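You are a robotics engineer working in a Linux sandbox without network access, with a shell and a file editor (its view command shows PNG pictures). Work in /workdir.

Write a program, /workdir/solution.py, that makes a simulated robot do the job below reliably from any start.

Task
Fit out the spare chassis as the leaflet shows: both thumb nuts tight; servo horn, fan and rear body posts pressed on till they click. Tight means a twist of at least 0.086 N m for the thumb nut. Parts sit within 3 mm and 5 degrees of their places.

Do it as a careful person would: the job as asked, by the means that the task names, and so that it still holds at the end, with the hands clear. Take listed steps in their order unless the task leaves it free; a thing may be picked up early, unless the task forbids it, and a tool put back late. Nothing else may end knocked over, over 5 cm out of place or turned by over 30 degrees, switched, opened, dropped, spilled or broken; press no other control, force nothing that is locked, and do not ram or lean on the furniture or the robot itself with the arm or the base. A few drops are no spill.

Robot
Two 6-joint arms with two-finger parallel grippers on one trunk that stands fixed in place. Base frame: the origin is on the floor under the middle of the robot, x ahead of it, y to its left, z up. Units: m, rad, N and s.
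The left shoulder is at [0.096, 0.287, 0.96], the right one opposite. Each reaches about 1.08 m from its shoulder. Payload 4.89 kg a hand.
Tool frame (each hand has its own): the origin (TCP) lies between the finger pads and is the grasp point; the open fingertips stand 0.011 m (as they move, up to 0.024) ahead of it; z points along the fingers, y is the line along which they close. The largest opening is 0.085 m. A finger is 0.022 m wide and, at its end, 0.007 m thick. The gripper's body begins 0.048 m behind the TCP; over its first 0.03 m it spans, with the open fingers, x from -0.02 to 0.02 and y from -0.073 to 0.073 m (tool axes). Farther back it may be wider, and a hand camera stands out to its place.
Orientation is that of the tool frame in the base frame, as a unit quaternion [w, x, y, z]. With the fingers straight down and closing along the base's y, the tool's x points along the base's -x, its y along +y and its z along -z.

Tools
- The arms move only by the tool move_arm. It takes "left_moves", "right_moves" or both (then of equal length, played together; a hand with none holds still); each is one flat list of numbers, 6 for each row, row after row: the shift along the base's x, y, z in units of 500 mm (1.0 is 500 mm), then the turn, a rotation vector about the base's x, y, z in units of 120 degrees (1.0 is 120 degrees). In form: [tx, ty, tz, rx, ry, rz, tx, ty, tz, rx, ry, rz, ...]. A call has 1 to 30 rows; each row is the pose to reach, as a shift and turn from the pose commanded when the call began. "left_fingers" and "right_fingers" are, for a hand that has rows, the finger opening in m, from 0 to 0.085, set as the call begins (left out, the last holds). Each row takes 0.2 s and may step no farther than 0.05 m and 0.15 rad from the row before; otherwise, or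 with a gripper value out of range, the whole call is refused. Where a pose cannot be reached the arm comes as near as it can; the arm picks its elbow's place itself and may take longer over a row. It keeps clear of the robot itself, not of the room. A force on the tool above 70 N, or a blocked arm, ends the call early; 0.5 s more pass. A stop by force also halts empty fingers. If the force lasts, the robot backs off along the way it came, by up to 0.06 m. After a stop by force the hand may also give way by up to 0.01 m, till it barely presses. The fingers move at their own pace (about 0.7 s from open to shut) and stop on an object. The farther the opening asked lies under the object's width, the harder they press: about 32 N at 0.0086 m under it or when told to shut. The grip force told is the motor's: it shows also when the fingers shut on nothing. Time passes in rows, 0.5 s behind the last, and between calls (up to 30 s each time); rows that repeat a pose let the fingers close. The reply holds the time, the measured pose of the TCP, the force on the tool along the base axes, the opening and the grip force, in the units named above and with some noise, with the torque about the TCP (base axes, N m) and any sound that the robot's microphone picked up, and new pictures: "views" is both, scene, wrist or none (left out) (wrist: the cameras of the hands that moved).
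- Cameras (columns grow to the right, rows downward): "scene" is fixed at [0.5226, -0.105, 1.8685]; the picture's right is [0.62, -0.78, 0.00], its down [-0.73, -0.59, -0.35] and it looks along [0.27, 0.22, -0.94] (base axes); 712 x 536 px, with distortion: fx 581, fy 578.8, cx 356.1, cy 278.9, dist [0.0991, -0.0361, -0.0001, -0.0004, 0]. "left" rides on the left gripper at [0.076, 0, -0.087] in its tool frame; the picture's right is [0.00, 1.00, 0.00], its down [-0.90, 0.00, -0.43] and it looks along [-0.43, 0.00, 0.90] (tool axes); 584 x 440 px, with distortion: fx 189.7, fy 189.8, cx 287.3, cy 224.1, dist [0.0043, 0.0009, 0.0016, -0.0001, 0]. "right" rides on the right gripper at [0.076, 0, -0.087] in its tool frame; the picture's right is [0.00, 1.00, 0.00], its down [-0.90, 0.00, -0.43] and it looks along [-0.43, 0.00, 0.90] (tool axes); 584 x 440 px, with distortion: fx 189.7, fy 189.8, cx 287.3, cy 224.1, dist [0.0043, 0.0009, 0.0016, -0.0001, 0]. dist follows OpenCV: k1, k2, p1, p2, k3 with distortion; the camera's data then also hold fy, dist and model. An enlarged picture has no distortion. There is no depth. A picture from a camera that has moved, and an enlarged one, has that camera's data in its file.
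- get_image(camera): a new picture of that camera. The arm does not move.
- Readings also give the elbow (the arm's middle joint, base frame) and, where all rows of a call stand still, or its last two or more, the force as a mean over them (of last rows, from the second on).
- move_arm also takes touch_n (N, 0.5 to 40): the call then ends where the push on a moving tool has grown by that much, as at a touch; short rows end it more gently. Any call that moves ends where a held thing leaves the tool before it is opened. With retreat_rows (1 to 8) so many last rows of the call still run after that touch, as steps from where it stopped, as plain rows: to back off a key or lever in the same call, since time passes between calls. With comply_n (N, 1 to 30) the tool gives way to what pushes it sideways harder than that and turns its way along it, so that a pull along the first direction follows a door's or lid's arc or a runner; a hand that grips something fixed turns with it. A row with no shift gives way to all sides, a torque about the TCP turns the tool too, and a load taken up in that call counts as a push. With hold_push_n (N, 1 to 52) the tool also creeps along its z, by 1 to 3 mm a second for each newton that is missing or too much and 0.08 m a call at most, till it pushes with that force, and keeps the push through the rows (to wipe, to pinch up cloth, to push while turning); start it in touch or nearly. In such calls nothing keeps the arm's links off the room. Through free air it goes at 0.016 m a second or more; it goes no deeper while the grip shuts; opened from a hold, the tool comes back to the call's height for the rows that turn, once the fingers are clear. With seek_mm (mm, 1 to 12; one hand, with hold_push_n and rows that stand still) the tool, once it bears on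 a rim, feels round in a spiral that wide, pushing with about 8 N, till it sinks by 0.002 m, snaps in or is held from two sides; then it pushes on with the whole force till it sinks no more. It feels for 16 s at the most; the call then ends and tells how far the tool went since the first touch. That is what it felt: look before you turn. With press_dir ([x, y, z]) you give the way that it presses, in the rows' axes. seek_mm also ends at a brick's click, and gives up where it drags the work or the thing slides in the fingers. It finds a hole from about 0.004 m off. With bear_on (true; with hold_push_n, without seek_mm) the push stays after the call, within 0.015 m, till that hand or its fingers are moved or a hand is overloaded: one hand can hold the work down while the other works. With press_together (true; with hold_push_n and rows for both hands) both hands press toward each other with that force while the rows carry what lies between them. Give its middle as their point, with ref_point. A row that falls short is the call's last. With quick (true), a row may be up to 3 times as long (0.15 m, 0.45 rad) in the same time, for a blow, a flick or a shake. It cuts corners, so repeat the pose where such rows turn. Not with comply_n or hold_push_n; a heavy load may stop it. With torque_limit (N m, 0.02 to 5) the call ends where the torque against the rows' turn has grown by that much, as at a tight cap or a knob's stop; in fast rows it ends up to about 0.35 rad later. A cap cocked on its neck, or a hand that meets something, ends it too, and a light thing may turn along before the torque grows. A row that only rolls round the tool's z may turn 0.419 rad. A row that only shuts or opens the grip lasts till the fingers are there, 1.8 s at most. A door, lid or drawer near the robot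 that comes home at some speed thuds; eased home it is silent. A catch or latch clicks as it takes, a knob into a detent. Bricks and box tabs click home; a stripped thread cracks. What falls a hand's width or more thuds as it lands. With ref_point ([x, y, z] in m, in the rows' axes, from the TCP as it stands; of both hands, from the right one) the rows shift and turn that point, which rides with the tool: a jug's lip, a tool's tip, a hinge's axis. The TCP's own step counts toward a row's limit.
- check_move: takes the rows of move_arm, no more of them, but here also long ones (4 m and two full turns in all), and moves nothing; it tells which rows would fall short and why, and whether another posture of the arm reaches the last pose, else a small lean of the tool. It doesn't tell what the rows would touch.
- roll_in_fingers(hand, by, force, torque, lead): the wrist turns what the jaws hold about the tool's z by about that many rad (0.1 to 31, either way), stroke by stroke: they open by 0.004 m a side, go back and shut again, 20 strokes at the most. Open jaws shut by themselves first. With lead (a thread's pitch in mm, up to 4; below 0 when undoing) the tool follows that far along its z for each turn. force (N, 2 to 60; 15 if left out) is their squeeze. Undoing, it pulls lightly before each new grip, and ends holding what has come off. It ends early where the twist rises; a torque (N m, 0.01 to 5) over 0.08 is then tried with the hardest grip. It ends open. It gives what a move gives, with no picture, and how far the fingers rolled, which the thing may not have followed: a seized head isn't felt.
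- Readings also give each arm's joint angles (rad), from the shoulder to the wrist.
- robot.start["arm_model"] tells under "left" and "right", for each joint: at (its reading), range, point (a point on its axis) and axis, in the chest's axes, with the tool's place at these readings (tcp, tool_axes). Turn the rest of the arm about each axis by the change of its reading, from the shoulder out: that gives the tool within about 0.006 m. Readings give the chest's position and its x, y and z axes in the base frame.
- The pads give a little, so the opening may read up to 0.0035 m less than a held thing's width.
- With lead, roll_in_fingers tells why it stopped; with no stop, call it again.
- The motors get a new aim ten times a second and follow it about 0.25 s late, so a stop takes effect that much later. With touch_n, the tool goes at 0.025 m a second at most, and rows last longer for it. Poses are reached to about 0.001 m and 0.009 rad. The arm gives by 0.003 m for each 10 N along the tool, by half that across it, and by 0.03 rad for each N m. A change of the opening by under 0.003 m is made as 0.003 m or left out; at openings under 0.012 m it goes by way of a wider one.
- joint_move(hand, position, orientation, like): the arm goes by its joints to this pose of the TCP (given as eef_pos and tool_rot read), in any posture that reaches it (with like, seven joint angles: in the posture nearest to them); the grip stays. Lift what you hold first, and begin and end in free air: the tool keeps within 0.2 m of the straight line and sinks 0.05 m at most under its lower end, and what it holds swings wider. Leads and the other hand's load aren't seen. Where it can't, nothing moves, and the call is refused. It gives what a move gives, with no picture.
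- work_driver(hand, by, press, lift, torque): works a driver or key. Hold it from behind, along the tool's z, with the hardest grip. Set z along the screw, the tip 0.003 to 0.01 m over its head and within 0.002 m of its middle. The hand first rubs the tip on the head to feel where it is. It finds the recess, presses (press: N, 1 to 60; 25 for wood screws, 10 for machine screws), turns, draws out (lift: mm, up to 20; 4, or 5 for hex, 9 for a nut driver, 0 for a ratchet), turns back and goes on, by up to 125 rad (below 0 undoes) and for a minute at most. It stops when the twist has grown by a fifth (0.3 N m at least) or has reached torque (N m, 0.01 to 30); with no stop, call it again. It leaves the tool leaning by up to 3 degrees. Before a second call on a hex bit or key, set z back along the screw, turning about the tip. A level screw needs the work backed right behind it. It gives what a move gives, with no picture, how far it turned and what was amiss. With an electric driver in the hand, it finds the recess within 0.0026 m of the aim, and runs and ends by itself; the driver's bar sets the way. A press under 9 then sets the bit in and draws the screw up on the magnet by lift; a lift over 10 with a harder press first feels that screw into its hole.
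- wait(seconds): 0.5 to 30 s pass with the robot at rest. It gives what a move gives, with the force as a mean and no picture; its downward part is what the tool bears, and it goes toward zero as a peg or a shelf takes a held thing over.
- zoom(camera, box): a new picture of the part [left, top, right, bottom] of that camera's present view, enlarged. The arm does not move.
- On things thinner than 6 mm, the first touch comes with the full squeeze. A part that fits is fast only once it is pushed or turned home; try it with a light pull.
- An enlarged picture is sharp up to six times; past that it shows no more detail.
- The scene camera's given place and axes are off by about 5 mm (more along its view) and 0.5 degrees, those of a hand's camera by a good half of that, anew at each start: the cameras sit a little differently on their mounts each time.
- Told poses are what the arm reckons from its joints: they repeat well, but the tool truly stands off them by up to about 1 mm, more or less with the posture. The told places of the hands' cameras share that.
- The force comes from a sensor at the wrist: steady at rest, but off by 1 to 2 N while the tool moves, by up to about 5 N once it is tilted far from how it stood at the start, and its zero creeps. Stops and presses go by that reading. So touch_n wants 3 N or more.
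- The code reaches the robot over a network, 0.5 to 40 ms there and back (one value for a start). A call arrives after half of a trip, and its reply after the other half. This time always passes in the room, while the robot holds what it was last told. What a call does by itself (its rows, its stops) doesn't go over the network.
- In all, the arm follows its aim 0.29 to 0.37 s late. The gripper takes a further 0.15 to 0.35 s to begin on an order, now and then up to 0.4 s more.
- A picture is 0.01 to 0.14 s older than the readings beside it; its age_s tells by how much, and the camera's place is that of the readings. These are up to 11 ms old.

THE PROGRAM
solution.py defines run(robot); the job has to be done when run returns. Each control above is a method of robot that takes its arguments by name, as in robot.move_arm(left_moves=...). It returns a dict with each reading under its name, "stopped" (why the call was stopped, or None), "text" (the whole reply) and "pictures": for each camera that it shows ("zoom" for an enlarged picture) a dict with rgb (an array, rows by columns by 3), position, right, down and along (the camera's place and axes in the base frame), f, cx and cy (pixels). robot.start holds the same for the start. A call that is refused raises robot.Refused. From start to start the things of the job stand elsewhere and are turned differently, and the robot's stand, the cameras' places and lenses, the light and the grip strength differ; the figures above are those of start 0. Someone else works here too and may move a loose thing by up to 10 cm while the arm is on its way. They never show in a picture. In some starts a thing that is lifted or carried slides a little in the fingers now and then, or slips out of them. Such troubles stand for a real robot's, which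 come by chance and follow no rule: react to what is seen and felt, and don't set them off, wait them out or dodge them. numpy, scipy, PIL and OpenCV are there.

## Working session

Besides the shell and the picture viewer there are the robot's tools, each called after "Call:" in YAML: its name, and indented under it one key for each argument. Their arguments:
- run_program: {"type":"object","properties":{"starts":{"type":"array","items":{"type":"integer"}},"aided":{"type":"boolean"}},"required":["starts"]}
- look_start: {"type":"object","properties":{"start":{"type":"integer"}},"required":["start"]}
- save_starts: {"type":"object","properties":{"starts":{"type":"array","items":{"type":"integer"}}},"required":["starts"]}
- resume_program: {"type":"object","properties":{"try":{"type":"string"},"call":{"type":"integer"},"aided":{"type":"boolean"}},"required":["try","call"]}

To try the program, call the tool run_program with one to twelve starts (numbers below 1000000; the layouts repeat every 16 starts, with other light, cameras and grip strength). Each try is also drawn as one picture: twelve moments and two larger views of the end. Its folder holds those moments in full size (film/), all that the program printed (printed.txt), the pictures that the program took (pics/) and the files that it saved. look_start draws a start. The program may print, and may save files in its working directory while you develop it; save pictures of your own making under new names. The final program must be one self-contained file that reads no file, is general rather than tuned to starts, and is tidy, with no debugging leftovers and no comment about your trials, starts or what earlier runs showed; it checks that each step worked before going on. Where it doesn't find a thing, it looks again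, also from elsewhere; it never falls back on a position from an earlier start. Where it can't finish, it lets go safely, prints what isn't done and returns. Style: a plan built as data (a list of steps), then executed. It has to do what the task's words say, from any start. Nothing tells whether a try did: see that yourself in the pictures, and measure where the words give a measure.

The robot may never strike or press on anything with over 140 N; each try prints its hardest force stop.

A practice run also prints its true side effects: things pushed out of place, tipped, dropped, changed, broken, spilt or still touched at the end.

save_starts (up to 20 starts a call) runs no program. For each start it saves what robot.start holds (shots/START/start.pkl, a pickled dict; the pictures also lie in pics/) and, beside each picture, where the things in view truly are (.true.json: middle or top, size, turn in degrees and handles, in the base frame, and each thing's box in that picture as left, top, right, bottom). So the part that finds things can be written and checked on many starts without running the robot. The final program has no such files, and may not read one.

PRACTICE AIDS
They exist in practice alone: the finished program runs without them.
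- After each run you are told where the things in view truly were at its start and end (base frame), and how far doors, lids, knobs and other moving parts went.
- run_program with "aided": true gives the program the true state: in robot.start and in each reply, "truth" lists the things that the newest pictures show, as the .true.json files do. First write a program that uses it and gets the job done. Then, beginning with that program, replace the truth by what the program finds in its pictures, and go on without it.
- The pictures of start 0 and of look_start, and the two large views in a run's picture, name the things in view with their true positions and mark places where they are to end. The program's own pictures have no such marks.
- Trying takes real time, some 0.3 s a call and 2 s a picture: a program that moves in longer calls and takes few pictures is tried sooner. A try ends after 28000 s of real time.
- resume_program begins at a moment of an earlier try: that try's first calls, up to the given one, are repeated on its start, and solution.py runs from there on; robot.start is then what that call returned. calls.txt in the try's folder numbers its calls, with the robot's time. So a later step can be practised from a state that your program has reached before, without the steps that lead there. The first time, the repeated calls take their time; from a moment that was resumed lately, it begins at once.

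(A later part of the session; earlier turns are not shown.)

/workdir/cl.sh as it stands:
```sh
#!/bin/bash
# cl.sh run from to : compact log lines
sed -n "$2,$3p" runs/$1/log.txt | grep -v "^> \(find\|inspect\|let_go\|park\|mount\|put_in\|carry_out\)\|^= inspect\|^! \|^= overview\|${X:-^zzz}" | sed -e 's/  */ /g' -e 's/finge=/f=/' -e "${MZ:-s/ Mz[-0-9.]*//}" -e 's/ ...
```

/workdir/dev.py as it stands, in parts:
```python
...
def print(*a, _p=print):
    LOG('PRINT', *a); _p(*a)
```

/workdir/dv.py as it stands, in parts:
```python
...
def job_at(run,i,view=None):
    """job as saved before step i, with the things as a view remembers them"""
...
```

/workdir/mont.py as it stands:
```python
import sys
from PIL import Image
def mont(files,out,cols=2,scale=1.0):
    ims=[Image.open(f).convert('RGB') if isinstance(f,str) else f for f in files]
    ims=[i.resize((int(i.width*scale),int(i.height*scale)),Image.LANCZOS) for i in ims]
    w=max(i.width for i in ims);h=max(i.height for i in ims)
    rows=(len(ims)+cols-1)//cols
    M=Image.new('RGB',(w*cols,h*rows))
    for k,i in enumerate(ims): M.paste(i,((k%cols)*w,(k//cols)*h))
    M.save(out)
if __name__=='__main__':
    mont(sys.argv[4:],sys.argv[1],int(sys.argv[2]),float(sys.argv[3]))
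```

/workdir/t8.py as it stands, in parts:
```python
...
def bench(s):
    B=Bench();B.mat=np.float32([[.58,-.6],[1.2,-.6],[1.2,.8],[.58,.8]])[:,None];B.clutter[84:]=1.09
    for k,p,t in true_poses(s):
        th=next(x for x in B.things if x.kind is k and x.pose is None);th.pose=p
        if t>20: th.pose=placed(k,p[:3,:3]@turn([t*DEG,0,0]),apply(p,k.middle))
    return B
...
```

Call:
run_program:
  starts: [35,36,37,41,40,44,48,49,50,51,52,53]
  aided: true

```text
start 35: the program ran to its end; ended at 1517 s after 852 calls; force stops 0; side effects: none; picture: runs/028_start35/film.png
truly, at the start (base frame, m): spare chassis middle [0.824, 0.277, 0.776], turned -91.0 degrees; saddle pack middle [0.658, -0.106, 0.751], turned 100.0 degrees; saddle pack middle [0.643, 0.031, 0.751], turned 168.0 degrees; battery strap middle [0.909, 0.055, 0.746], turned -179.0 degrees; steering servo middle [0.634, 0.523, 0.76], turned -124.0 degrees; radio receiver middle [0.966, 0.361, 0.748], turned 7.0 degrees; speed control middle [0.659, 0.158, 0.75], turned -149.0 degrees; foam bumper middle [1.014, 0.527, 0.751], turned -174.0 degrees; bumper plate middle [0.794, 0.682, 0.746], turned 132.0 degrees; thumb nut middle [0.754, -0.02, 0.76], turned -90.0 degrees; body post middle [0.842, -0.02, 0.779], turned -90.0 degrees; thumb nut middle [0.839, 0.011, 0.751], turned -87.0 degrees; body post middle [0.886, -0.02, 0.779], turned -90.0 degrees; servo horn middle [0.745, 0.51, 0.761], turned -90.0 degrees; cooling fan middle [0.984, -0.035, 0.746], turned 136.0 degrees
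truly, at the end (base frame, m): spare chassis middle [0.822, 0.277, 0.776], turned -91.0 degrees; saddle pack middle [0.776, 0.297, 0.754], turned -91.0 degrees; saddle pack middle [0.775, 0.226, 0.754], turned 89.0 degrees; battery strap middle [0.775, 0.262, 0.771], turned -91.0 degrees; steering servo middle [0.869, 0.326, 0.763], turned -91.0 degrees; radio receiver middle [0.867, 0.275, 0.751], turned -91.0 degrees; speed control middle [0.867, 0.228, 0.753], turned 89.0 degrees; foam bumper middle [0.825, 0.439, 0.754], turned -91.0 degrees; bumper plate middle [0.825, 0.435, 0.771], turned 179.0 degrees; thumb nut middle [0.775, 0.181, 0.774], turned -144.0 degrees; body post middle [0.793, 0.103, 0.805], turned -77.0 degrees; thumb nut middle [0.777, 0.343, 0.774], turned -138.0 degrees; body post middle [0.847, 0.103, 0.805], turned -86.0 degrees; servo horn middle [0.86, 0.336, 0.785], turned -91.0 degrees; cooling fan middle [0.867, 0.228, 0.767], turned 89.0 degrees
At the foam bumper: the foam bumper is not in the fingers as it was.
 **horn 0,1,-2 y0 T0
failed [] real 3540 cpu 386 robot 1517 calls 851

start 36: the program ran to its end; ended at 1626 s after 892 calls; force stops 9, the hardest at 82 N; side effects: sc plate is still touched; picture: runs/028_start36/film.png
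truly, at the start (base frame, m): spare chassis middle [0.748, 0.054, 0.776], turned -96.0 degrees; saddle pack middle [0.627, -0.276, 0.751], turned -91.0 degrees; saddle pack middle [0.892, -0.293, 0.751], turned -136.0 degrees; battery strap middle [0.773, -0.361, 0.746], turned 87.0 degrees; steering servo middle [0.667, 0.344, 0.76], turned -14.0 degrees; radio receiver middle [0.946, 0.221, 0.748], turned 91.0 degrees; speed control middle [0.979, 0.344, 0.75], turned -45.0 degrees; foam bumper middle [0.941, 0.464, 0.751], turned -165.0 degrees; bumper plate middle [0.801, 0.357, 0.75], turned 82.0 degrees; thumb nut middle [0.765, -0.205, 0.751], turned -101.0 degrees; body post middle [0.842, -0.22, 0.779], turned -90.0 degrees; thumb nut middle [0.811, -0.206, 0.751], turned -98.0 degrees; body post middle [0.886, -0.22, 0.779], turned -90.0 degrees; servo horn middle [0.745, 0.31, 0.761], turned -90.0 degrees; cooling fan middle [0.967, 0.093, 0.746], turned -3.0 degrees
truly, at the end (base frame, m): spare chassis middle [0.679, 0.227, 0.784], turned -89.0 degrees; saddle pack middle [0.635, 0.246, 0.757], turned -89.0 degrees; saddle pack middle [0.637, 0.174, 0.757], turned -89.0 degrees; battery strap middle [0.634, 0.21, 0.774], turned -89.0 degrees; steering servo middle [0.724, 0.277, 0.777], turned -89.0 degrees; radio receiver middle [0.726, 0.227, 0.765], turned 91.0 degrees; speed control middle [0.727, 0.179, 0.767], turned -89.0 degrees; foam bumper middle [0.678, 0.39, 0.762], turned -89.0 degrees; bumper plate middle [0.642, 0.251, 0.787], turned -15.0 degrees; thumb nut middle [0.635, 0.129, 0.777], turned -81.0 degrees; body post middle [0.842, -0.22, 0.779], turned -90.0 degrees; thumb nut middle [0.632, 0.291, 0.777], turned 144.0 degrees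; body post middle [0.886, -0.22, 0.779], turned -90.0 degrees; servo horn middle [0.713, 0.287, 0.797], turned -89.0 degrees; cooling fan middle [0.726, 0.179, 0.78], turned 1.0 degrees
he foam bumper: the fingers met something on the way to the foam bumper.
At the foam bumper: the fingers met something on the way to the foam bumper.
At the bumper plate: the chassis is not where it was.
At the bumper plate: the left arm did not arrive (stopped in row 1 (left hand): the force on the tool passed its limit at 82 N (the readings are from after the stop); the commanded pose is now the measured one).
At the bumper plate: the left arm did not arrive (stopped in row 1 (left hand): the force on the tool passed its limit at 70 N (the readings are from after the stop); the commanded pose is now the measured one).
At the bumper plate: the left arm did not arrive (stopped in row 4 (left hand): the force on the tool passed its limit at 70 N (the readings are from after the stop); the commanded pose is now the measured one).
Clearing the hands: the left arm did not arrive (stopped in row 1 (left hand): the force on the tool passed its limit at 81 N (the readings are from after the stop); the commanded pose is now the measured one).
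Clearing the hands: the left arm did not arrive (stopped in row 4 (left hand): the force on the tool passed its limit at 70 N (the readings are from after the stop); the commanded pose is now the measured one).
Clearing the hands: the left arm did not arrive (stopped in row 1 (left hand): the force on the tool passed its limit at 82 N (the readings are from after the stop); the commanded pose is now the measured one).
Clearing the hands: the left arm did not arrive (stopped in row 1 (left hand): the force on the tool passed its limit at 79 N (the readings are from after the stop); the commanded pose is now the measured one).
Clearing the hands: the left arm did not arrive (stopped in row 1 (left hand): the force on the tool passed its limit at 79 N (the readings are from after the stop); the commanded pose is now the measured one).
Clearing the hands: the left arm did not arrive (stopped in row 1 (left hand): the force on the tool passed its limit at 78 N (the readings are from after the stop); the commanded pose is now the measured one).
**servo 1,1,14 y0 T6; **horn 1,-1,10 y0 T6; **control 1,2,14 y0 T6; **receiver -0,2,14 y0 T6; **fan 1,1,13 y0 T6; **pack 0,3,2 y0 T6; **pack 0,4,2 y0 T7; **strap 0,1,2 y0 T6; **nut 0,1,3 y0 T6; **nut 0,1,3 y0 T6; **bumper 0,2,8 y0 T6; **plate 133,-37,16 y-16 T3; **post 276,128,-27 y-0 T0; **post 276,182,-27 y-0 T0
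failed ['foam bumper', 'bumper plate'] real 3829 cpu 505 robot 1626 calls 891

start 37: the program ran to its end; ended at 1317 s after 802 calls; force stops 0; side effects: none; picture: runs/028_start37/film.png
truly, at the start (base frame, m): spare chassis middle [0.788, 0.293, 0.776], turned -91.0 degrees; saddle pack middle [0.803, -0.118, 0.751], turned -135.0 degrees; saddle pack middle [0.788, -0.229, 0.751], turned -10.0 degrees; battery strap middle [0.842, 0.066, 0.746], turned -174.0 degrees; steering servo middle [0.783, 0.642, 0.76], turned -110.0 degrees; radio receiver middle [0.977, 0.48, 0.748], turned -144.0 degrees; speed control middle [1.002, -0.006, 0.75], turned 59.0 degrees; foam bumper middle [0.986, 0.594, 0.751], turned -141.0 degrees; bumper plate middle [0.959, 0.342, 0.746], turned -169.0 degrees; thumb nut middle [0.759, -0.005, 0.751], turned -87.0 degrees; body post middle [0.842, -0.02, 0.779], turned -90.0 degrees; thumb nut middle [0.811, 0.008, 0.751], turned -91.0 degrees; body post middle [0.886, -0.02, 0.779], turned -90.0 degrees; servo horn middle [0.745, 0.51, 0.761], turned -90.0 degrees; cooling fan middle [0.953, 0.197, 0.746], turned -177.0 degrees
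truly, at the end (base frame, m): spare chassis middle [0.787, 0.292, 0.776], turned -92.0 degrees; saddle pack middle [0.74, 0.313, 0.754], turned -92.0 degrees; saddle pack middle [0.739, 0.241, 0.754], turned -91.0 degrees; battery strap middle [0.739, 0.278, 0.771], turned -92.0 degrees; steering servo middle [0.834, 0.341, 0.763], turned -92.0 degrees; radio receiver middle [0.832, 0.29, 0.751], turned -92.0 degrees; speed control middle [0.831, 0.242, 0.753], turned 88.0 degrees; foam bumper middle [0.791, 0.454, 0.754], turned -92.0 degrees; bumper plate middle [0.792, 0.45, 0.771], turned 178.0 degrees; thumb nut middle [0.738, 0.196, 0.774], turned 142.0 degrees; body post middle [0.755, 0.119, 0.805], turned -77.0 degrees; thumb nut middle [0.742, 0.358, 0.774], turned -140.0 degrees; body post middle [0.809, 0.117, 0.805], turned -79.0 degrees; servo horn middle [0.825, 0.351, 0.785], turned -90.0 degrees; cooling fan middle [0.831, 0.242, 0.767], turned 179.0 degrees
At the fan: the fan is no longer where it was.
all in place
failed [] real 3100 cpu 303 robot 1317 calls 801

start 41: the program ran to its end; ended at 1588 s after 869 calls; force stops 0; side effects: none; picture: runs/028_start41/film.png
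truly, at the start (base frame, m): spare chassis middle [0.811, 0.178, 0.776], turned -92.0 degrees; saddle pack middle [0.82, -0.293, 0.751], turned -58.0 degrees; saddle pack middle [1.046, -0.15, 0.751], turned -47.0 degrees; battery strap middle [0.791, -0.04, 0.748], turned 167.0 degrees; steering servo middle [0.675, 0.503, 0.76], turned 62.0 degrees; radio receiver middle [0.968, 0.159, 0.748], turned -95.0 degrees; speed control middle [0.954, 0.261, 0.75], turned 154.0 degrees; foam bumper middle [0.971, 0.496, 0.751], turned -95.0 degrees; bumper plate middle [0.951, 0.368, 0.746], turned -108.0 degrees; thumb nut middle [0.754, -0.12, 0.76], turned -90.0 degrees; body post middle [0.842, -0.12, 0.779], turned -90.0 degrees; thumb nut middle [0.798, -0.12, 0.76], turned -90.0 degrees; body post middle [0.886, -0.12, 0.779], turned -90.0 degrees; servo horn middle [0.745, 0.41, 0.761], turned -90.0 degrees; cooling fan middle [0.961, 0.027, 0.746], turned 134.0 degrees
truly, at the end (base frame, m): spare chassis middle [0.805, 0.18, 0.776], turned -92.0 degrees; saddle pack middle [0.757, 0.13, 0.754], turned 88.0 degrees; saddle pack middle [0.759, 0.201, 0.754], turned -92.0 degrees; battery strap middle [0.758, 0.166, 0.771], turned 88.0 degrees; steering servo middle [0.852, 0.228, 0.763], turned -92.0 degrees; radio receiver middle [0.85, 0.177, 0.751], turned 88.0 degrees; speed control middle [0.849, 0.129, 0.753], turned 87.0 degrees; foam bumper middle [0.811, 0.343, 0.754], turned -92.0 degrees; bumper plate middle [0.811, 0.338, 0.771], turned 178.0 degrees; thumb nut middle [0.755, 0.085, 0.774], turned -104.0 degrees; body post middle [0.772, 0.007, 0.805], turned -71.0 degrees; thumb nut middle [0.761, 0.247, 0.774], turned 136.0 degrees; body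 post middle [0.826, 0.005, 0.805], turned -82.0 degrees; servo horn middle [0.844, 0.238, 0.785], turned -93.0 degrees; cooling fan middle [0.849, 0.129, 0.767], turned 177.0 degrees
At the foam bumper: the foam bumper slipped out of the fingers.
 **horn 1,1,-2 y-1 T0
failed [] real 3669 cpu 434 robot 1588 calls 868

start 40: the program ran to its end; ended at 1298 s after 770 calls; force stops 0; side effects: none; picture: runs/028_start40/film.png
truly, at the start (base frame, m): spare chassis middle [0.725, 0.067, 0.776], turned -94.0 degrees; saddle pack middle [0.742, -0.365, 0.751], turned 8.0 degrees; saddle pack middle [0.879, -0.045, 0.751], turned 108.0 degrees; battery strap middle [0.717, -0.177, 0.756], turned -177.0 degrees; steering servo middle [0.858, 0.415, 0.76], turned 144.0 degrees; radio receiver middle [1.005, 0.249, 0.748], turned 75.0 degrees; speed control middle [0.913, 0.098, 0.75], turned 145.0 degrees; foam bumper middle [0.782, 0.455, 0.751], turned -174.0 degrees; bumper plate middle [0.945, 0.488, 0.746], turned -84.0 degrees; thumb nut middle [0.754, -0.22, 0.76], turned -90.0 degrees; body post middle [0.842, -0.22, 0.779], turned -90.0 degrees; thumb nut middle [0.809, -0.216, 0.755], turned -86.0 degrees; body post middle [0.886, -0.22, 0.779], turned -90.0 degrees; servo horn middle [0.745, 0.31, 0.761], turned -90.0 degrees; cooling fan middle [0.902, -0.306, 0.746], turned 84.0 degrees
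truly, at the end (base frame, m): spare chassis middle [0.724, 0.066, 0.776], turned -94.0 degrees; saddle pack middle [0.679, 0.089, 0.754], turned 86.0 degrees; saddle pack middle [0.674, 0.018, 0.754], turned -94.0 degrees; battery strap middle [0.675, 0.054, 0.772], turned -94.0 degrees; steering servo middle [0.772, 0.113, 0.763], turned -94.0 degrees; radio receiver middle [0.768, 0.062, 0.751], turned -94.0 degrees; speed control middle [0.765, 0.015, 0.753], turned 86.0 degrees; foam bumper middle [0.736, 0.229, 0.754], turned -94.0 degrees; bumper plate middle [0.735, 0.223, 0.771], turned 176.0 degrees; thumb nut middle [0.682, 0.135, 0.774], turned 148.0 degrees; body post middle [0.684, -0.105, 0.805], turned -90.0 degrees; thumb nut middle [0.67, -0.027, 0.774], turned -95.0 degrees; body post middle [0.738, -0.109, 0.805], turned -80.0 degrees; servo horn middle [0.764, 0.123, 0.785], turned -93.0 degrees; cooling fan middle [0.765, 0.015, 0.767], turned 176.0 degrees
At the front battery pack: the right arm did not arrive (stopped in row 13 (right hand): the held thing left the tool; the commanded pose is now the measured one).
all in place
failed [] real 3107 cpu 292 robot 1298 calls 769

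start 44: the program ran to its end; ended at 1215 s after 713 calls; force stops 0; side effects: none; picture: runs/028_start44/film.png
truly, at the start (base frame, m): spare chassis middle [0.722, 0.028, 0.776], turned -72.0 degrees; saddle pack middle [0.663, -0.228, 0.751], turned -74.0 degrees; saddle pack middle [0.946, -0.416, 0.751], turned 37.0 degrees; battery strap middle [0.952, -0.095, 0.746], turned 77.0 degrees; steering servo middle [0.832, 0.382, 0.76], turned -172.0 degrees; radio receiver middle [0.974, 0.347, 0.748], turned -125.0 degrees; speed control middle [0.937, 0.218, 0.75], turned 146.0 degrees; foam bumper middle [0.935, 0.516, 0.751], turned 169.0 degrees; bumper plate middle [0.733, 0.444, 0.746], turned -94.0 degrees; thumb nut middle [0.749, -0.208, 0.751], turned -102.0 degrees; body post middle [0.842, -0.22, 0.779], turned -90.0 degrees; thumb nut middle [0.789, -0.202, 0.751], turned -88.0 degrees; body post middle [0.886, -0.22, 0.779], turned -90.0 degrees; servo horn middle [0.745, 0.31, 0.761], turned -90.0 degrees; cooling fan middle [0.846, -0.277, 0.746], turned 158.0 degrees
truly, at the end (base frame, m): spare chassis middle [0.721, 0.026, 0.776], turned -72.0 degrees; saddle pack middle [0.67, 0.03, 0.754], turned -72.0 degrees; saddle pack middle [0.693, -0.038, 0.754], turned -72.0 degrees; battery strap middle [0.681, -0.004, 0.772], turned 108.0 degrees; steering servo middle [0.749, 0.088, 0.763], turned -72.0 degrees; radio receiver middle [0.764, 0.039, 0.751], turned 108.0 degrees; speed control middle [0.779, -0.007, 0.753], turned 108.0 degrees; foam bumper middle [0.67, 0.18, 0.754], turned -72.0 degrees; bumper plate middle [0.673, 0.176, 0.771], turned -162.0 degrees; thumb nut middle [0.656, 0.074,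 0.774], turned 163.0 degrees; body post middle [0.799, -0.132, 0.805], turned -74.0 degrees; thumb nut middle [0.706, -0.081, 0.774], turned 158.0 degrees; body post middle [0.748, -0.148, 0.805], turned -81.0 degrees; servo horn middle [0.737, 0.094, 0.785], turned -73.0 degrees; cooling fan middle [0.779, -0.007, 0.767], turned 108.0 degrees
At the rear thumb nut: the fingers met something on the way to the thumb nut.
all in place
failed [] real 2942 cpu 266 robot 1215 calls 712

start 48: the program ran to its end; ended at 1539 s after 888 calls; force stops 0; side effects: none; picture: runs/028_start48/film.png
truly, at the start (base frame, m): spare chassis middle [0.712, 0.206, 0.776], turned -76.0 degrees; saddle pack middle [0.904, -0.254, 0.751], turned 92.0 degrees; saddle pack middle [0.834, -0.181, 0.751], turned 89.0 degrees; battery strap middle [0.767, -0.035, 0.762], turned -1.0 degrees; steering servo middle [0.819, 0.563, 0.76], turned -142.0 degrees; radio receiver middle [0.899, 0.199, 0.748], turned -107.0 degrees; speed control middle [0.984, 0.419, 0.75], turned 82.0 degrees; foam bumper middle [1.033, 0.528, 0.751], turned -138.0 degrees; bumper plate middle [0.711, 0.556, 0.746], turned -98.0 degrees; thumb nut middle [0.754, -0.07, 0.76], turned -90.0 degrees; body post middle [0.842, -0.07, 0.779], turned -90.0 degrees; thumb nut middle [0.798, -0.07, 0.76], turned -90.0 degrees; body post middle [0.886, -0.07, 0.779], turned -90.0 degrees; servo horn middle [0.745, 0.46, 0.761], turned -90.0 degrees; cooling fan middle [0.896, -0.137, 0.746], turned 62.0 degrees
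truly, at the end (base frame, m): spare chassis middle [0.71, 0.206, 0.776], turned -75.0 degrees; saddle pack middle [0.66, 0.213, 0.754], turned 104.0 degrees; saddle pack middle [0.679, 0.144, 0.754], turned 105.0 degrees; battery strap middle [0.669, 0.178, 0.771], turned -76.0 degrees; steering servo middle [0.741, 0.265, 0.763], turned -75.0 degrees; radio receiver middle [0.754, 0.216, 0.751], turned 105.0 degrees; speed control middle [0.767, 0.17, 0.753], turned -75.0 degrees; foam bumper middle [0.88, 0.372, 0.751], turned -90.0 degrees; bumper plate middle [0.67, 0.358, 0.749], turned -166.0 degrees; thumb nut middle [0.69, 0.1, 0.774], turned -118.0 degrees; body post middle [0.842, -0.07, 0.779], turned -90.0 degrees; thumb nut middle [0.649, 0.257, 0.774], turned -175.0 degrees; body post middle [0.886, -0.07, 0.779], turned -90.0 degrees; servo horn middle [0.73, 0.273, 0.785], turned -76.0 degrees; cooling fan middle [0.767, 0.17, 0.767], turned 105.0 degrees
At the foam bumper: the left arm did not arrive (stopped in row 3 (left hand): the held thing left the tool; the commanded pose is now the measured one).
At the foam bumper: the left arm did not arrive (stopped in row 4 (left hand): the held thing left the tool; the commanded pose is now the measured one).
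At the foam bumper: the fingers did not close on the foam bumper.
At the foam bumper: the fingers did not close on the foam bumper.
At the bumper plate: the bumper plate does not sit in its place.
At the bumper plate: the bumper plate does not sit in its place.
At the bumper plate: the bumper plate does not sit in its place.
At the bumper plate: the bumper plate does not sit in its place.
 **bumper 47,207,-3 y-15 T0; **plate 1,1,-22 y-1 T0; **post 127,29,-27 y0 T0; **post 127,83,-27 y0 T0
failed ['foam bumper', 'bumper plate'] real 3430 cpu 396 robot 1539 calls 887

start 49: the program ran to its end; ended at 1490 s after 799 calls; force stops 0; side effects: none; picture: runs/028_start49/film.png
truly, at the start (base frame, m): spare chassis middle [0.736, 0.267, 0.776], turned 104.0 degrees; saddle pack middle [0.949, 0.092, 0.751], turned 32.0 degrees; saddle pack middle [0.797, -0.157, 0.751], turned -15.0 degrees; battery strap middle [0.662, -0.054, 0.749], turned 44.0 degrees; steering servo middle [0.676, 0.579, 0.76], turned -140.0 degrees; radio receiver middle [0.958, 0.484, 0.748], turned -137.0 degrees; speed control middle [0.914, 0.327, 0.75], turned 127.0 degrees; foam bumper middle [0.856, 0.633, 0.751], turned -79.0 degrees; bumper plate middle [0.971, 0.541, 0.746], turned -172.0 degrees; thumb nut middle [0.756, -0.001, 0.751], turned -88.0 degrees; body post middle [0.842, -0.02, 0.779], turned -90.0 degrees; thumb nut middle [0.806, -0.001, 0.751], turned -72.0 degrees; body post middle [0.886, -0.02, 0.779], turned -90.0 degrees; servo horn middle [0.745, 0.51, 0.761], turned -90.0 degrees; cooling fan middle [0.969, 0.219, 0.746], turned -171.0 degrees
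truly, at the end (base frame, m): spare chassis middle [0.734, 0.265, 0.776], turned 103.0 degrees; saddle pack middle [0.769, 0.326, 0.754], turned -77.0 degrees; saddle pack middle [0.784, 0.257, 0.754], turned -77.0 degrees; battery strap middle [0.776, 0.292, 0.772], turned -77.0 degrees; steering servo middle [0.702, 0.207, 0.763], turned 103.0 degrees; radio receiver middle [0.69, 0.257, 0.751], turned 102.0 degrees; speed control middle [0.68, 0.303, 0.753], turned 103.0 degrees; foam bumper middle [0.771, 0.107, 0.754], turned 102.0 degrees; bumper plate middle [0.77, 0.111, 0.771], turned -167.0 degrees; thumb nut middle [0.794, 0.212, 0.774], turned 98.0 degrees; body post middle [0.722, 0.441, 0.805], turned -55.0 degrees; thumb nut middle [0.714, 0.301, 0.751], turned 40.0 degrees; body post middle [0.669, 0.429, 0.805], turned -61.0 degrees; servo horn middle [0.713, 0.199, 0.785], turned 103.0 degrees; cooling fan middle [0.68, 0.303, 0.767], turned 103.0 degrees
At the rear thumb nut: the fingers met something on the way to the thumb nut.
At the rear thumb nut: the left arm did not arrive (stopped in row 6 (left hand): the held thing left the tool; the commanded pose is now the measured one).
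At the rear thumb nut: the nut does not take the thread this way up.
At the rear thumb nut: the right arm did not arrive (stopped in row 13 (right hand): the held thing left the tool; the commanded pose is now the measured one).
At the foam bumper: the foam bumper slipped out of the fingers.
 **horn 1,-1,-2 y0 T0; **nut -58,58,-23 y0 T90
failed ['rear thumb nut'] real 3491 cpu 570 robot 1490 calls 798

start 50: the program ran to its end; ended at 976 s after 405 calls; force stops 0; side effects: sc control on the floor; picture: runs/028_start50/film.png
truly, at the start (base frame, m): spare chassis middle [0.705, 0.163, 0.776], turned 90.0 degrees; saddle pack middle [0.766, -0.258, 0.751], turned 101.0 degrees; saddle pack middle [0.876, 0.071, 0.751], turned -90.0 degrees; battery strap middle [0.82, -0.081, 0.762], turned 0.0 degrees; steering servo middle [0.65, 0.502, 0.76], turned -133.0 degrees; radio receiver middle [0.948, -0.014, 0.748], turned 29.0 degrees; speed control middle [0.971, -0.081, 0.75], turned -8.0 degrees; foam bumper middle [0.86, 0.564, 0.751], turned -37.0 degrees; bumper plate middle [0.921, 0.347, 0.746], turned -66.0 degrees; thumb nut middle [0.767, -0.129, 0.751], turned -89.0 degrees; body post middle [0.842, -0.12, 0.779], turned -90.0 degrees; thumb nut middle [0.798, -0.12, 0.76], turned -90.0 degrees; body post middle [0.886, -0.12, 0.779], turned -90.0 degrees; servo horn middle [0.745, 0.41, 0.761], turned -90.0 degrees; cooling fan middle [0.974, -0.265, 0.746], turned -174.0 degrees
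truly, at the end (base frame, m): spare chassis middle [0.705, 0.163, 0.776], turned 90.0 degrees; saddle pack middle [0.766, -0.258, 0.751], turned 101.0 degrees; saddle pack middle [0.876, 0.071, 0.751], turned -90.0 degrees; battery strap middle [0.82, -0.081, 0.762], turned 0.0 degrees; steering servo middle [0.66, 0.113, 0.763], turned 90.0 degrees; radio receiver middle [0.66, 0.164, 0.751], turned 90.0 degrees; foam bumper middle [0.86, 0.564, 0.751], turned -37.0 degrees; bumper plate middle [0.921, 0.347, 0.746], turned -66.0 degrees; thumb nut middle [0.767, -0.129, 0.751], turned -89.0 degrees; body post middle [0.842, -0.12, 0.779], turned -90.0 degrees; thumb nut middle [0.798, -0.12, 0.76], turned -90.0 degrees; body post middle [0.886, -0.12, 0.779], turned -90.0 degrees; servo horn middle [0.669, 0.103, 0.785], turned 90.0 degrees; cooling fan middle [0.974, -0.265, 0.746], turned -174.0 degrees; arm carton middle [1.195, -0.35, 0.77], turned -96.0 degrees; leaflet middle [1.133, 0.08, 0.873], turned -83.0 degrees
At the speed control: the speed control slipped out of the fingers.
At the speed control: the speed control was not found.
At the speed control: the speed control was not found.
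At the speed control: the speed control was not found.
~~~~~~~~~~~
ValueError: matmul: Input operand 0 does not have enough dimensions (has 0, gufunc core with signature (n?,k),(k,m?)->(n?,m?) requires 1)

failed ['speed control'] real 2555 cpu 481 robot 976 calls 405

start 51: the program ran to its end; ended at 1617 s after 881 calls; force stops 0; side effects: none; picture: runs/028_start51/film.png
truly, at the start (base frame, m): spare chassis middle [0.824, 0.277, 0.776], turned -91.0 degrees; saddle pack middle [0.658, -0.106, 0.751], turned 100.0 degrees; saddle pack middle [0.643, 0.031, 0.751], turned 168.0 degrees; battery strap middle [0.909, 0.055, 0.746], turned -179.0 degrees; steering servo middle [0.634, 0.523, 0.76], turned -124.0 degrees; radio receiver middle [0.966, 0.361, 0.748], turned 7.0 degrees; speed control middle [0.659, 0.158, 0.75], turned -149.0 degrees; foam bumper middle [1.014, 0.527, 0.751], turned -174.0 degrees; bumper plate middle [0.794, 0.682, 0.746], turned 132.0 degrees; thumb nut middle [0.754, -0.02, 0.76], turned -90.0 degrees; body post middle [0.842, -0.02, 0.779], turned -90.0 degrees; thumb nut middle [0.839, 0.011, 0.751], turned -87.0 degrees; body post middle [0.886, -0.02, 0.779], turned -90.0 degrees; servo horn middle [0.745, 0.51, 0.761], turned -90.0 degrees; cooling fan middle [0.984, -0.035, 0.746], turned 136.0 degrees
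truly, at the end (base frame, m): spare chassis middle [0.823, 0.276, 0.776], turned -91.0 degrees; saddle pack middle [0.776, 0.225, 0.754], turned 89.0 degrees; saddle pack middle [0.777, 0.297, 0.754], turned -91.0 degrees; battery strap middle [0.776, 0.261, 0.771], turned 88.0 degrees; steering servo middle [0.869, 0.325, 0.763], turned -91.0 degrees; radio receiver middle [0.868, 0.274, 0.751], turned 89.0 degrees; speed control middle [0.867, 0.226, 0.753], turned 89.0 degrees; foam bumper middle [0.827, 0.439, 0.754], turned -91.0 degrees; bumper plate middle [0.827, 0.434, 0.771], turned 178.0 degrees; thumb nut middle [0.774, 0.181, 0.774], turned -170.0 degrees; body post middle [0.792, 0.103, 0.805], turned -79.0 degrees; thumb nut middle [0.778, 0.343, 0.774], turned -176.0 degrees; body post middle [0.846, 0.102, 0.805], turned -77.0 degrees; servo horn middle [0.861, 0.336, 0.785], turned -91.0 degrees; cooling fan middle [0.867, 0.226, 0.767], turned 89.0 degrees
At the front battery pack: the battery pack is not in the fingers as it was.
At the rear battery pack: the fingers did not close on the battery pack.
At the rear battery pack: the left arm did not arrive (stopped in row 4 (left hand): the held thing left the tool; the commanded pose is now the measured one).
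At the foam bumper: the left arm did not arrive (stopped in row 4 (left hand): the held thing left the tool; the commanded pose is now the measured one).
At the foam bumper: the foam bumper slipped out of the fingers.
 **horn -1,1,-2 y0 T0
failed [] real 3713 cpu 432 robot 1617 calls 880

start 52: the program ran to its end; ended at 1299 s after 766 calls; force stops 0; side effects: none; picture: runs/028_start52/film.png
truly, at the start (base frame, m): spare chassis middle [0.748, 0.054, 0.776], turned -96.0 degrees; saddle pack middle [0.627, -0.276, 0.751], turned -91.0 degrees; saddle pack middle [0.892, -0.293, 0.751], turned -136.0 degrees; battery strap middle [0.773, -0.361, 0.746], turned 87.0 degrees; steering servo middle [0.667, 0.344, 0.76], turned -14.0 degrees; radio receiver middle [0.946, 0.221, 0.748], turned 91.0 degrees; speed control middle [0.979, 0.344, 0.75], turned -45.0 degrees; foam bumper middle [0.941, 0.464, 0.751], turned -165.0 degrees; bumper plate middle [0.801, 0.357, 0.75], turned 82.0 degrees; thumb nut middle [0.765, -0.205, 0.751], turned -101.0 degrees; body post middle [0.842, -0.22, 0.779], turned -90.0 degrees; thumb nut middle [0.811, -0.206, 0.751], turned -98.0 degrees; body post middle [0.886, -0.22, 0.779], turned -90.0 degrees; servo horn middle [0.745, 0.31, 0.761], turned -90.0 degrees; cooling fan middle [0.967, 0.093, 0.746], turned -3.0 degrees
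truly, at the end (base frame, m): spare chassis middle [0.746, 0.053, 0.776], turned -96.0 degrees; saddle pack middle [0.702, 0.077, 0.754], turned -96.0 degrees; saddle pack middle [0.695, 0.006, 0.754], turned -96.0 degrees; battery strap middle [0.698, 0.042, 0.771], turned -96.0 degrees; steering servo middle [0.797, 0.098, 0.763], turned -96.0 degrees; radio receiver middle [0.791, 0.047, 0.751], turned 84.0 degrees; speed control middle [0.787, 0.0, 0.753], turned -96.0 degrees; foam bumper middle [0.764, 0.215, 0.754], turned -96.0 degrees; bumper plate middle [0.764, 0.209, 0.771], turned -6.0 degrees; thumb nut middle [0.69, -0.039, 0.774], turned -92.0 degrees; body post middle [0.755, -0.123, 0.805], turned -90.0 degrees; thumb nut middle [0.707, 0.123, 0.774], turned 145.0 degrees; body post middle [0.701, -0.117, 0.805], turned -86.0 degrees; servo horn middle [0.789, 0.109, 0.785], turned -95.0 degrees; cooling fan middle [0.787, 0.0, 0.767], turned -6.0 degrees
At the front thumb nut: the thumb nut is no longer where it was.
all in place
failed [] real 3254 cpu 310 robot 1299 calls 765

start 53: the program ran to its end; ended at 1532 s after 864 calls; force stops 0; side effects: none; picture: runs/028_start53/film.png
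truly, at the start (base frame, m): spare chassis middle [0.788, 0.293, 0.776], turned -91.0 degrees; saddle pack middle [0.803, -0.118, 0.751], turned -135.0 degrees; saddle pack middle [0.788, -0.229, 0.751], turned -10.0 degrees; battery strap middle [0.842, 0.066, 0.746], turned -174.0 degrees; steering servo middle [0.783, 0.642, 0.76], turned -110.0 degrees; radio receiver middle [0.977, 0.48, 0.748], turned -144.0 degrees; speed control middle [1.002, -0.006, 0.75], turned 59.0 degrees; foam bumper middle [0.986, 0.594, 0.751], turned -141.0 degrees; bumper plate middle [0.959, 0.342, 0.746], turned -169.0 degrees; thumb nut middle [0.759, -0.005, 0.751], turned -87.0 degrees; body post middle [0.842, -0.02, 0.779], turned -90.0 degrees; thumb nut middle [0.811, 0.008, 0.751], turned -91.0 degrees; body post middle [0.886, -0.02, 0.779], turned -90.0 degrees; servo horn middle [0.745, 0.51, 0.761], turned -90.0 degrees; cooling fan middle [0.953, 0.197, 0.746], turned -177.0 degrees
truly, at the end (base frame, m): spare chassis middle [0.786, 0.293, 0.776], turned -91.0 degrees; saddle pack middle [0.74, 0.313, 0.754], turned -91.0 degrees; saddle pack middle [0.739, 0.242, 0.754], turned -91.0 degrees; battery strap middle [0.739, 0.278, 0.772], turned -92.0 degrees; steering servo middle [0.833, 0.342, 0.763], turned -91.0 degrees; radio receiver middle [0.831, 0.291, 0.751], turned -91.0 degrees; speed control middle [0.83, 0.243, 0.753], turned 89.0 degrees; foam bumper middle [0.789, 0.456, 0.754], turned -91.0 degrees; bumper plate middle [0.79, 0.451, 0.771], turned 179.0 degrees; thumb nut middle [0.738, 0.197, 0.774], turned -7.0 degrees; body post middle [0.755, 0.119, 0.805], turned -75.0 degrees; thumb nut middle [0.741, 0.359, 0.774], turned -139.0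 degrees; body post middle [0.809, 0.118, 0.805], turned -82.0 degrees; servo horn middle [0.824, 0.352, 0.785], turned -91.0 degrees; cooling fan middle [0.83, 0.243, 0.767], turned 179.0 degrees
At the speed control: the left arm did not arrive (stopped in row 1 (left hand): the held thing left the tool; the commanded pose is now the measured one).
At the rear battery pack: the battery pack is no longer where it was.
 **horn 0,1,-2 y0 T0
failed [] real 3714 cpu 403 robot 1532 calls 863
```

```bash
cd /workdir && export OMP_NUM_THREADS=1
a=$(grep -n "carry_out  speed" runs/028_start50/log.txt | cut -d: -f1); W=200 ./cl.sh 028_start50 $a $((a+60)) | head -50; python3 - <<'E'
from dv import *
j=job_at('028_start50',2);print(j.bench.mat[:,0].min(0),j.bench.mat[:,0].max(0))
E
```

```text
 #152 300s m9 f=0.085 -> [920.7 -10.3 834.4] L36 F[ 0.5 -0.5 0.9] w85.2 g0 
 view 41 zoom 5.4
 #155 303s m4 f=0.085 -> [ 919.8 -101.1 834.8] L36 F[ 0.2 -0.7 0.5] w85.2 g0 
 view 42 zoom 4.6
 ~wide stand 0.77 d[ 0.23 -1.13 0.47] r[-0. -0.01 0.14] -> [ 819.8 -100.8 740.1] T0.0 y0.1
= locate control [968.3 -81.6 740. ] T0.0 y0.0 True -> 0.864 [971.4 -82.1 740. ] T0.0 y-7.6 
= route control control -> right c5.6 lean 15/15 w36/48/40 True [4s]
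> pick control right c5.6 lean 15/15 w36/48/40
 #158 316s m21 -> [ 549.9 599.9 1100.1] F[-0.1 -1.6 -0.5] w85.2 g0 
 #159 321s m17 f=0.048 -> [958. -79.8 820.6] L15 F[ 1.1 -1.3 0.3] w48.3 g0 
 view 43 zoom 6.0
 fit pick control 0.88 d[-0.82 1.62 -0.15] r[-0.05 -0.27 0.1 ] -> [970.6 -80.5 739.9] T0.3 y-7.5
 #162 323s m1 -> [956.5 -77.8 806.4] L15 F[ 0.3 -1. 1.8] w48.3 g0 
 #163 325s m8 touch=4 -> [957.2 -78.1 771.2] L15 F[ 0.2 -1.1 1.6] w48.3 g0 
 #164 327s m2 f=0.016 -> [957.2 -78.1 771.4] L16 F[ 0.6 -0.9 2.3] w36.0 g25 
 view 44 zoom 3.2
 fit learn_held control 0.76 d[-0.21 -0.18 -0.03] r[-0.04 0.2 0.01] -> [971. -80.5 739.9] T0.1 y-7.5
> lift right control control
 #167 330s m4 -> [956.8 -78.6 785. ] L16 F[ 0.4 -1.1 0.2] w20.1 g17 
= lift right control control -> True 
> line_up right control control [0. 0. 0.] T0.0 y0.0
 #168 335s m17 -> [659.2 197.6 856.8] L15 F[ 0.9 -0.9 -0.8] w20.1 g17 
PRINT At the control: the control slipped out of the fingers.
> recover control
 #169 340s m19 -> [ 549.6 -500.1 1100. ] F[ 0.7 -0.2 0.1] w20.1 g17 
 #170 344s m13 f=0.085 -> [619.4 209.9 853.6] F[0.3 0.3 0.3] w85.2 g0 
 view 45 zoom 4.9
 #173 347s m4 f=0.085 -> [709.4 210.7 853.6] F[ 0.2 -0.2 -0.4] w85.2 g0 
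 view 46 zoom 3.6
 ~chassis 0.76 d[-0.34 -0.14 0.07] r[-0.01 0. 0.03] -> [704.1 178.8 739.8] T0.0 y90.3
= locate control [659.5 211.5 743. ] T0.3 y90.2 True -> 0.213 [669. 197.9 763.9] T114.2 y141.0 [9s]
 #176 360s m4 f=0.085 -> [664.3 254.9 913.2] F[ 0.4 -1.2 0.5] w85.2 g0 
 view 47 zoom 1.8
 #179 363s m3 f=0.085 -> [664.2 164.7 913.3] F[0. 0. 0.6] w85.2 g0 
 view 48 zoom 1.6
 matches control 0.10 [825.4 407.4 740. ] T0.0 y0.0 [3s]
 matches control tumbled 0.14 [716.1 59.5 764. ] T165.3 y-17.2 | 0.14 [811.6 388. 758.3] T17.4 y-101.6 [18s]
> overview 0
 #182 388s m12 -> [ 549.7 600.6 1099.9] F[ 0.9 -0.3 0. ] w85.2 g0 
 #183 393s m10 f=0.085 -> [ 816. -221.2 1073.8] F[-0.3 0.1 0. ] w85.2 g0 heard: thud
 view 49 zoom 1.6
 #186 398s m10 -> [ 550.6 -499.3 1100.2] F[-0.2 -0.4 0.3] w85.2 g0 
 #187 401s m13 f=0.085 -> [ 815.9 149.8 1072.4] F[-0.3 0.9 0. ] w85.2 g0 
 view 50 zoom 1.6
 #190 405s m10 f=0.085 -> [ 815.5 519.9 1073.6] F[-0.7 -1.2 0.4] w85.2 g0 
 view 51 zoom 1.6
 matches control [3s]
[ 0.582 -0.484] [1.142 0.801]
```

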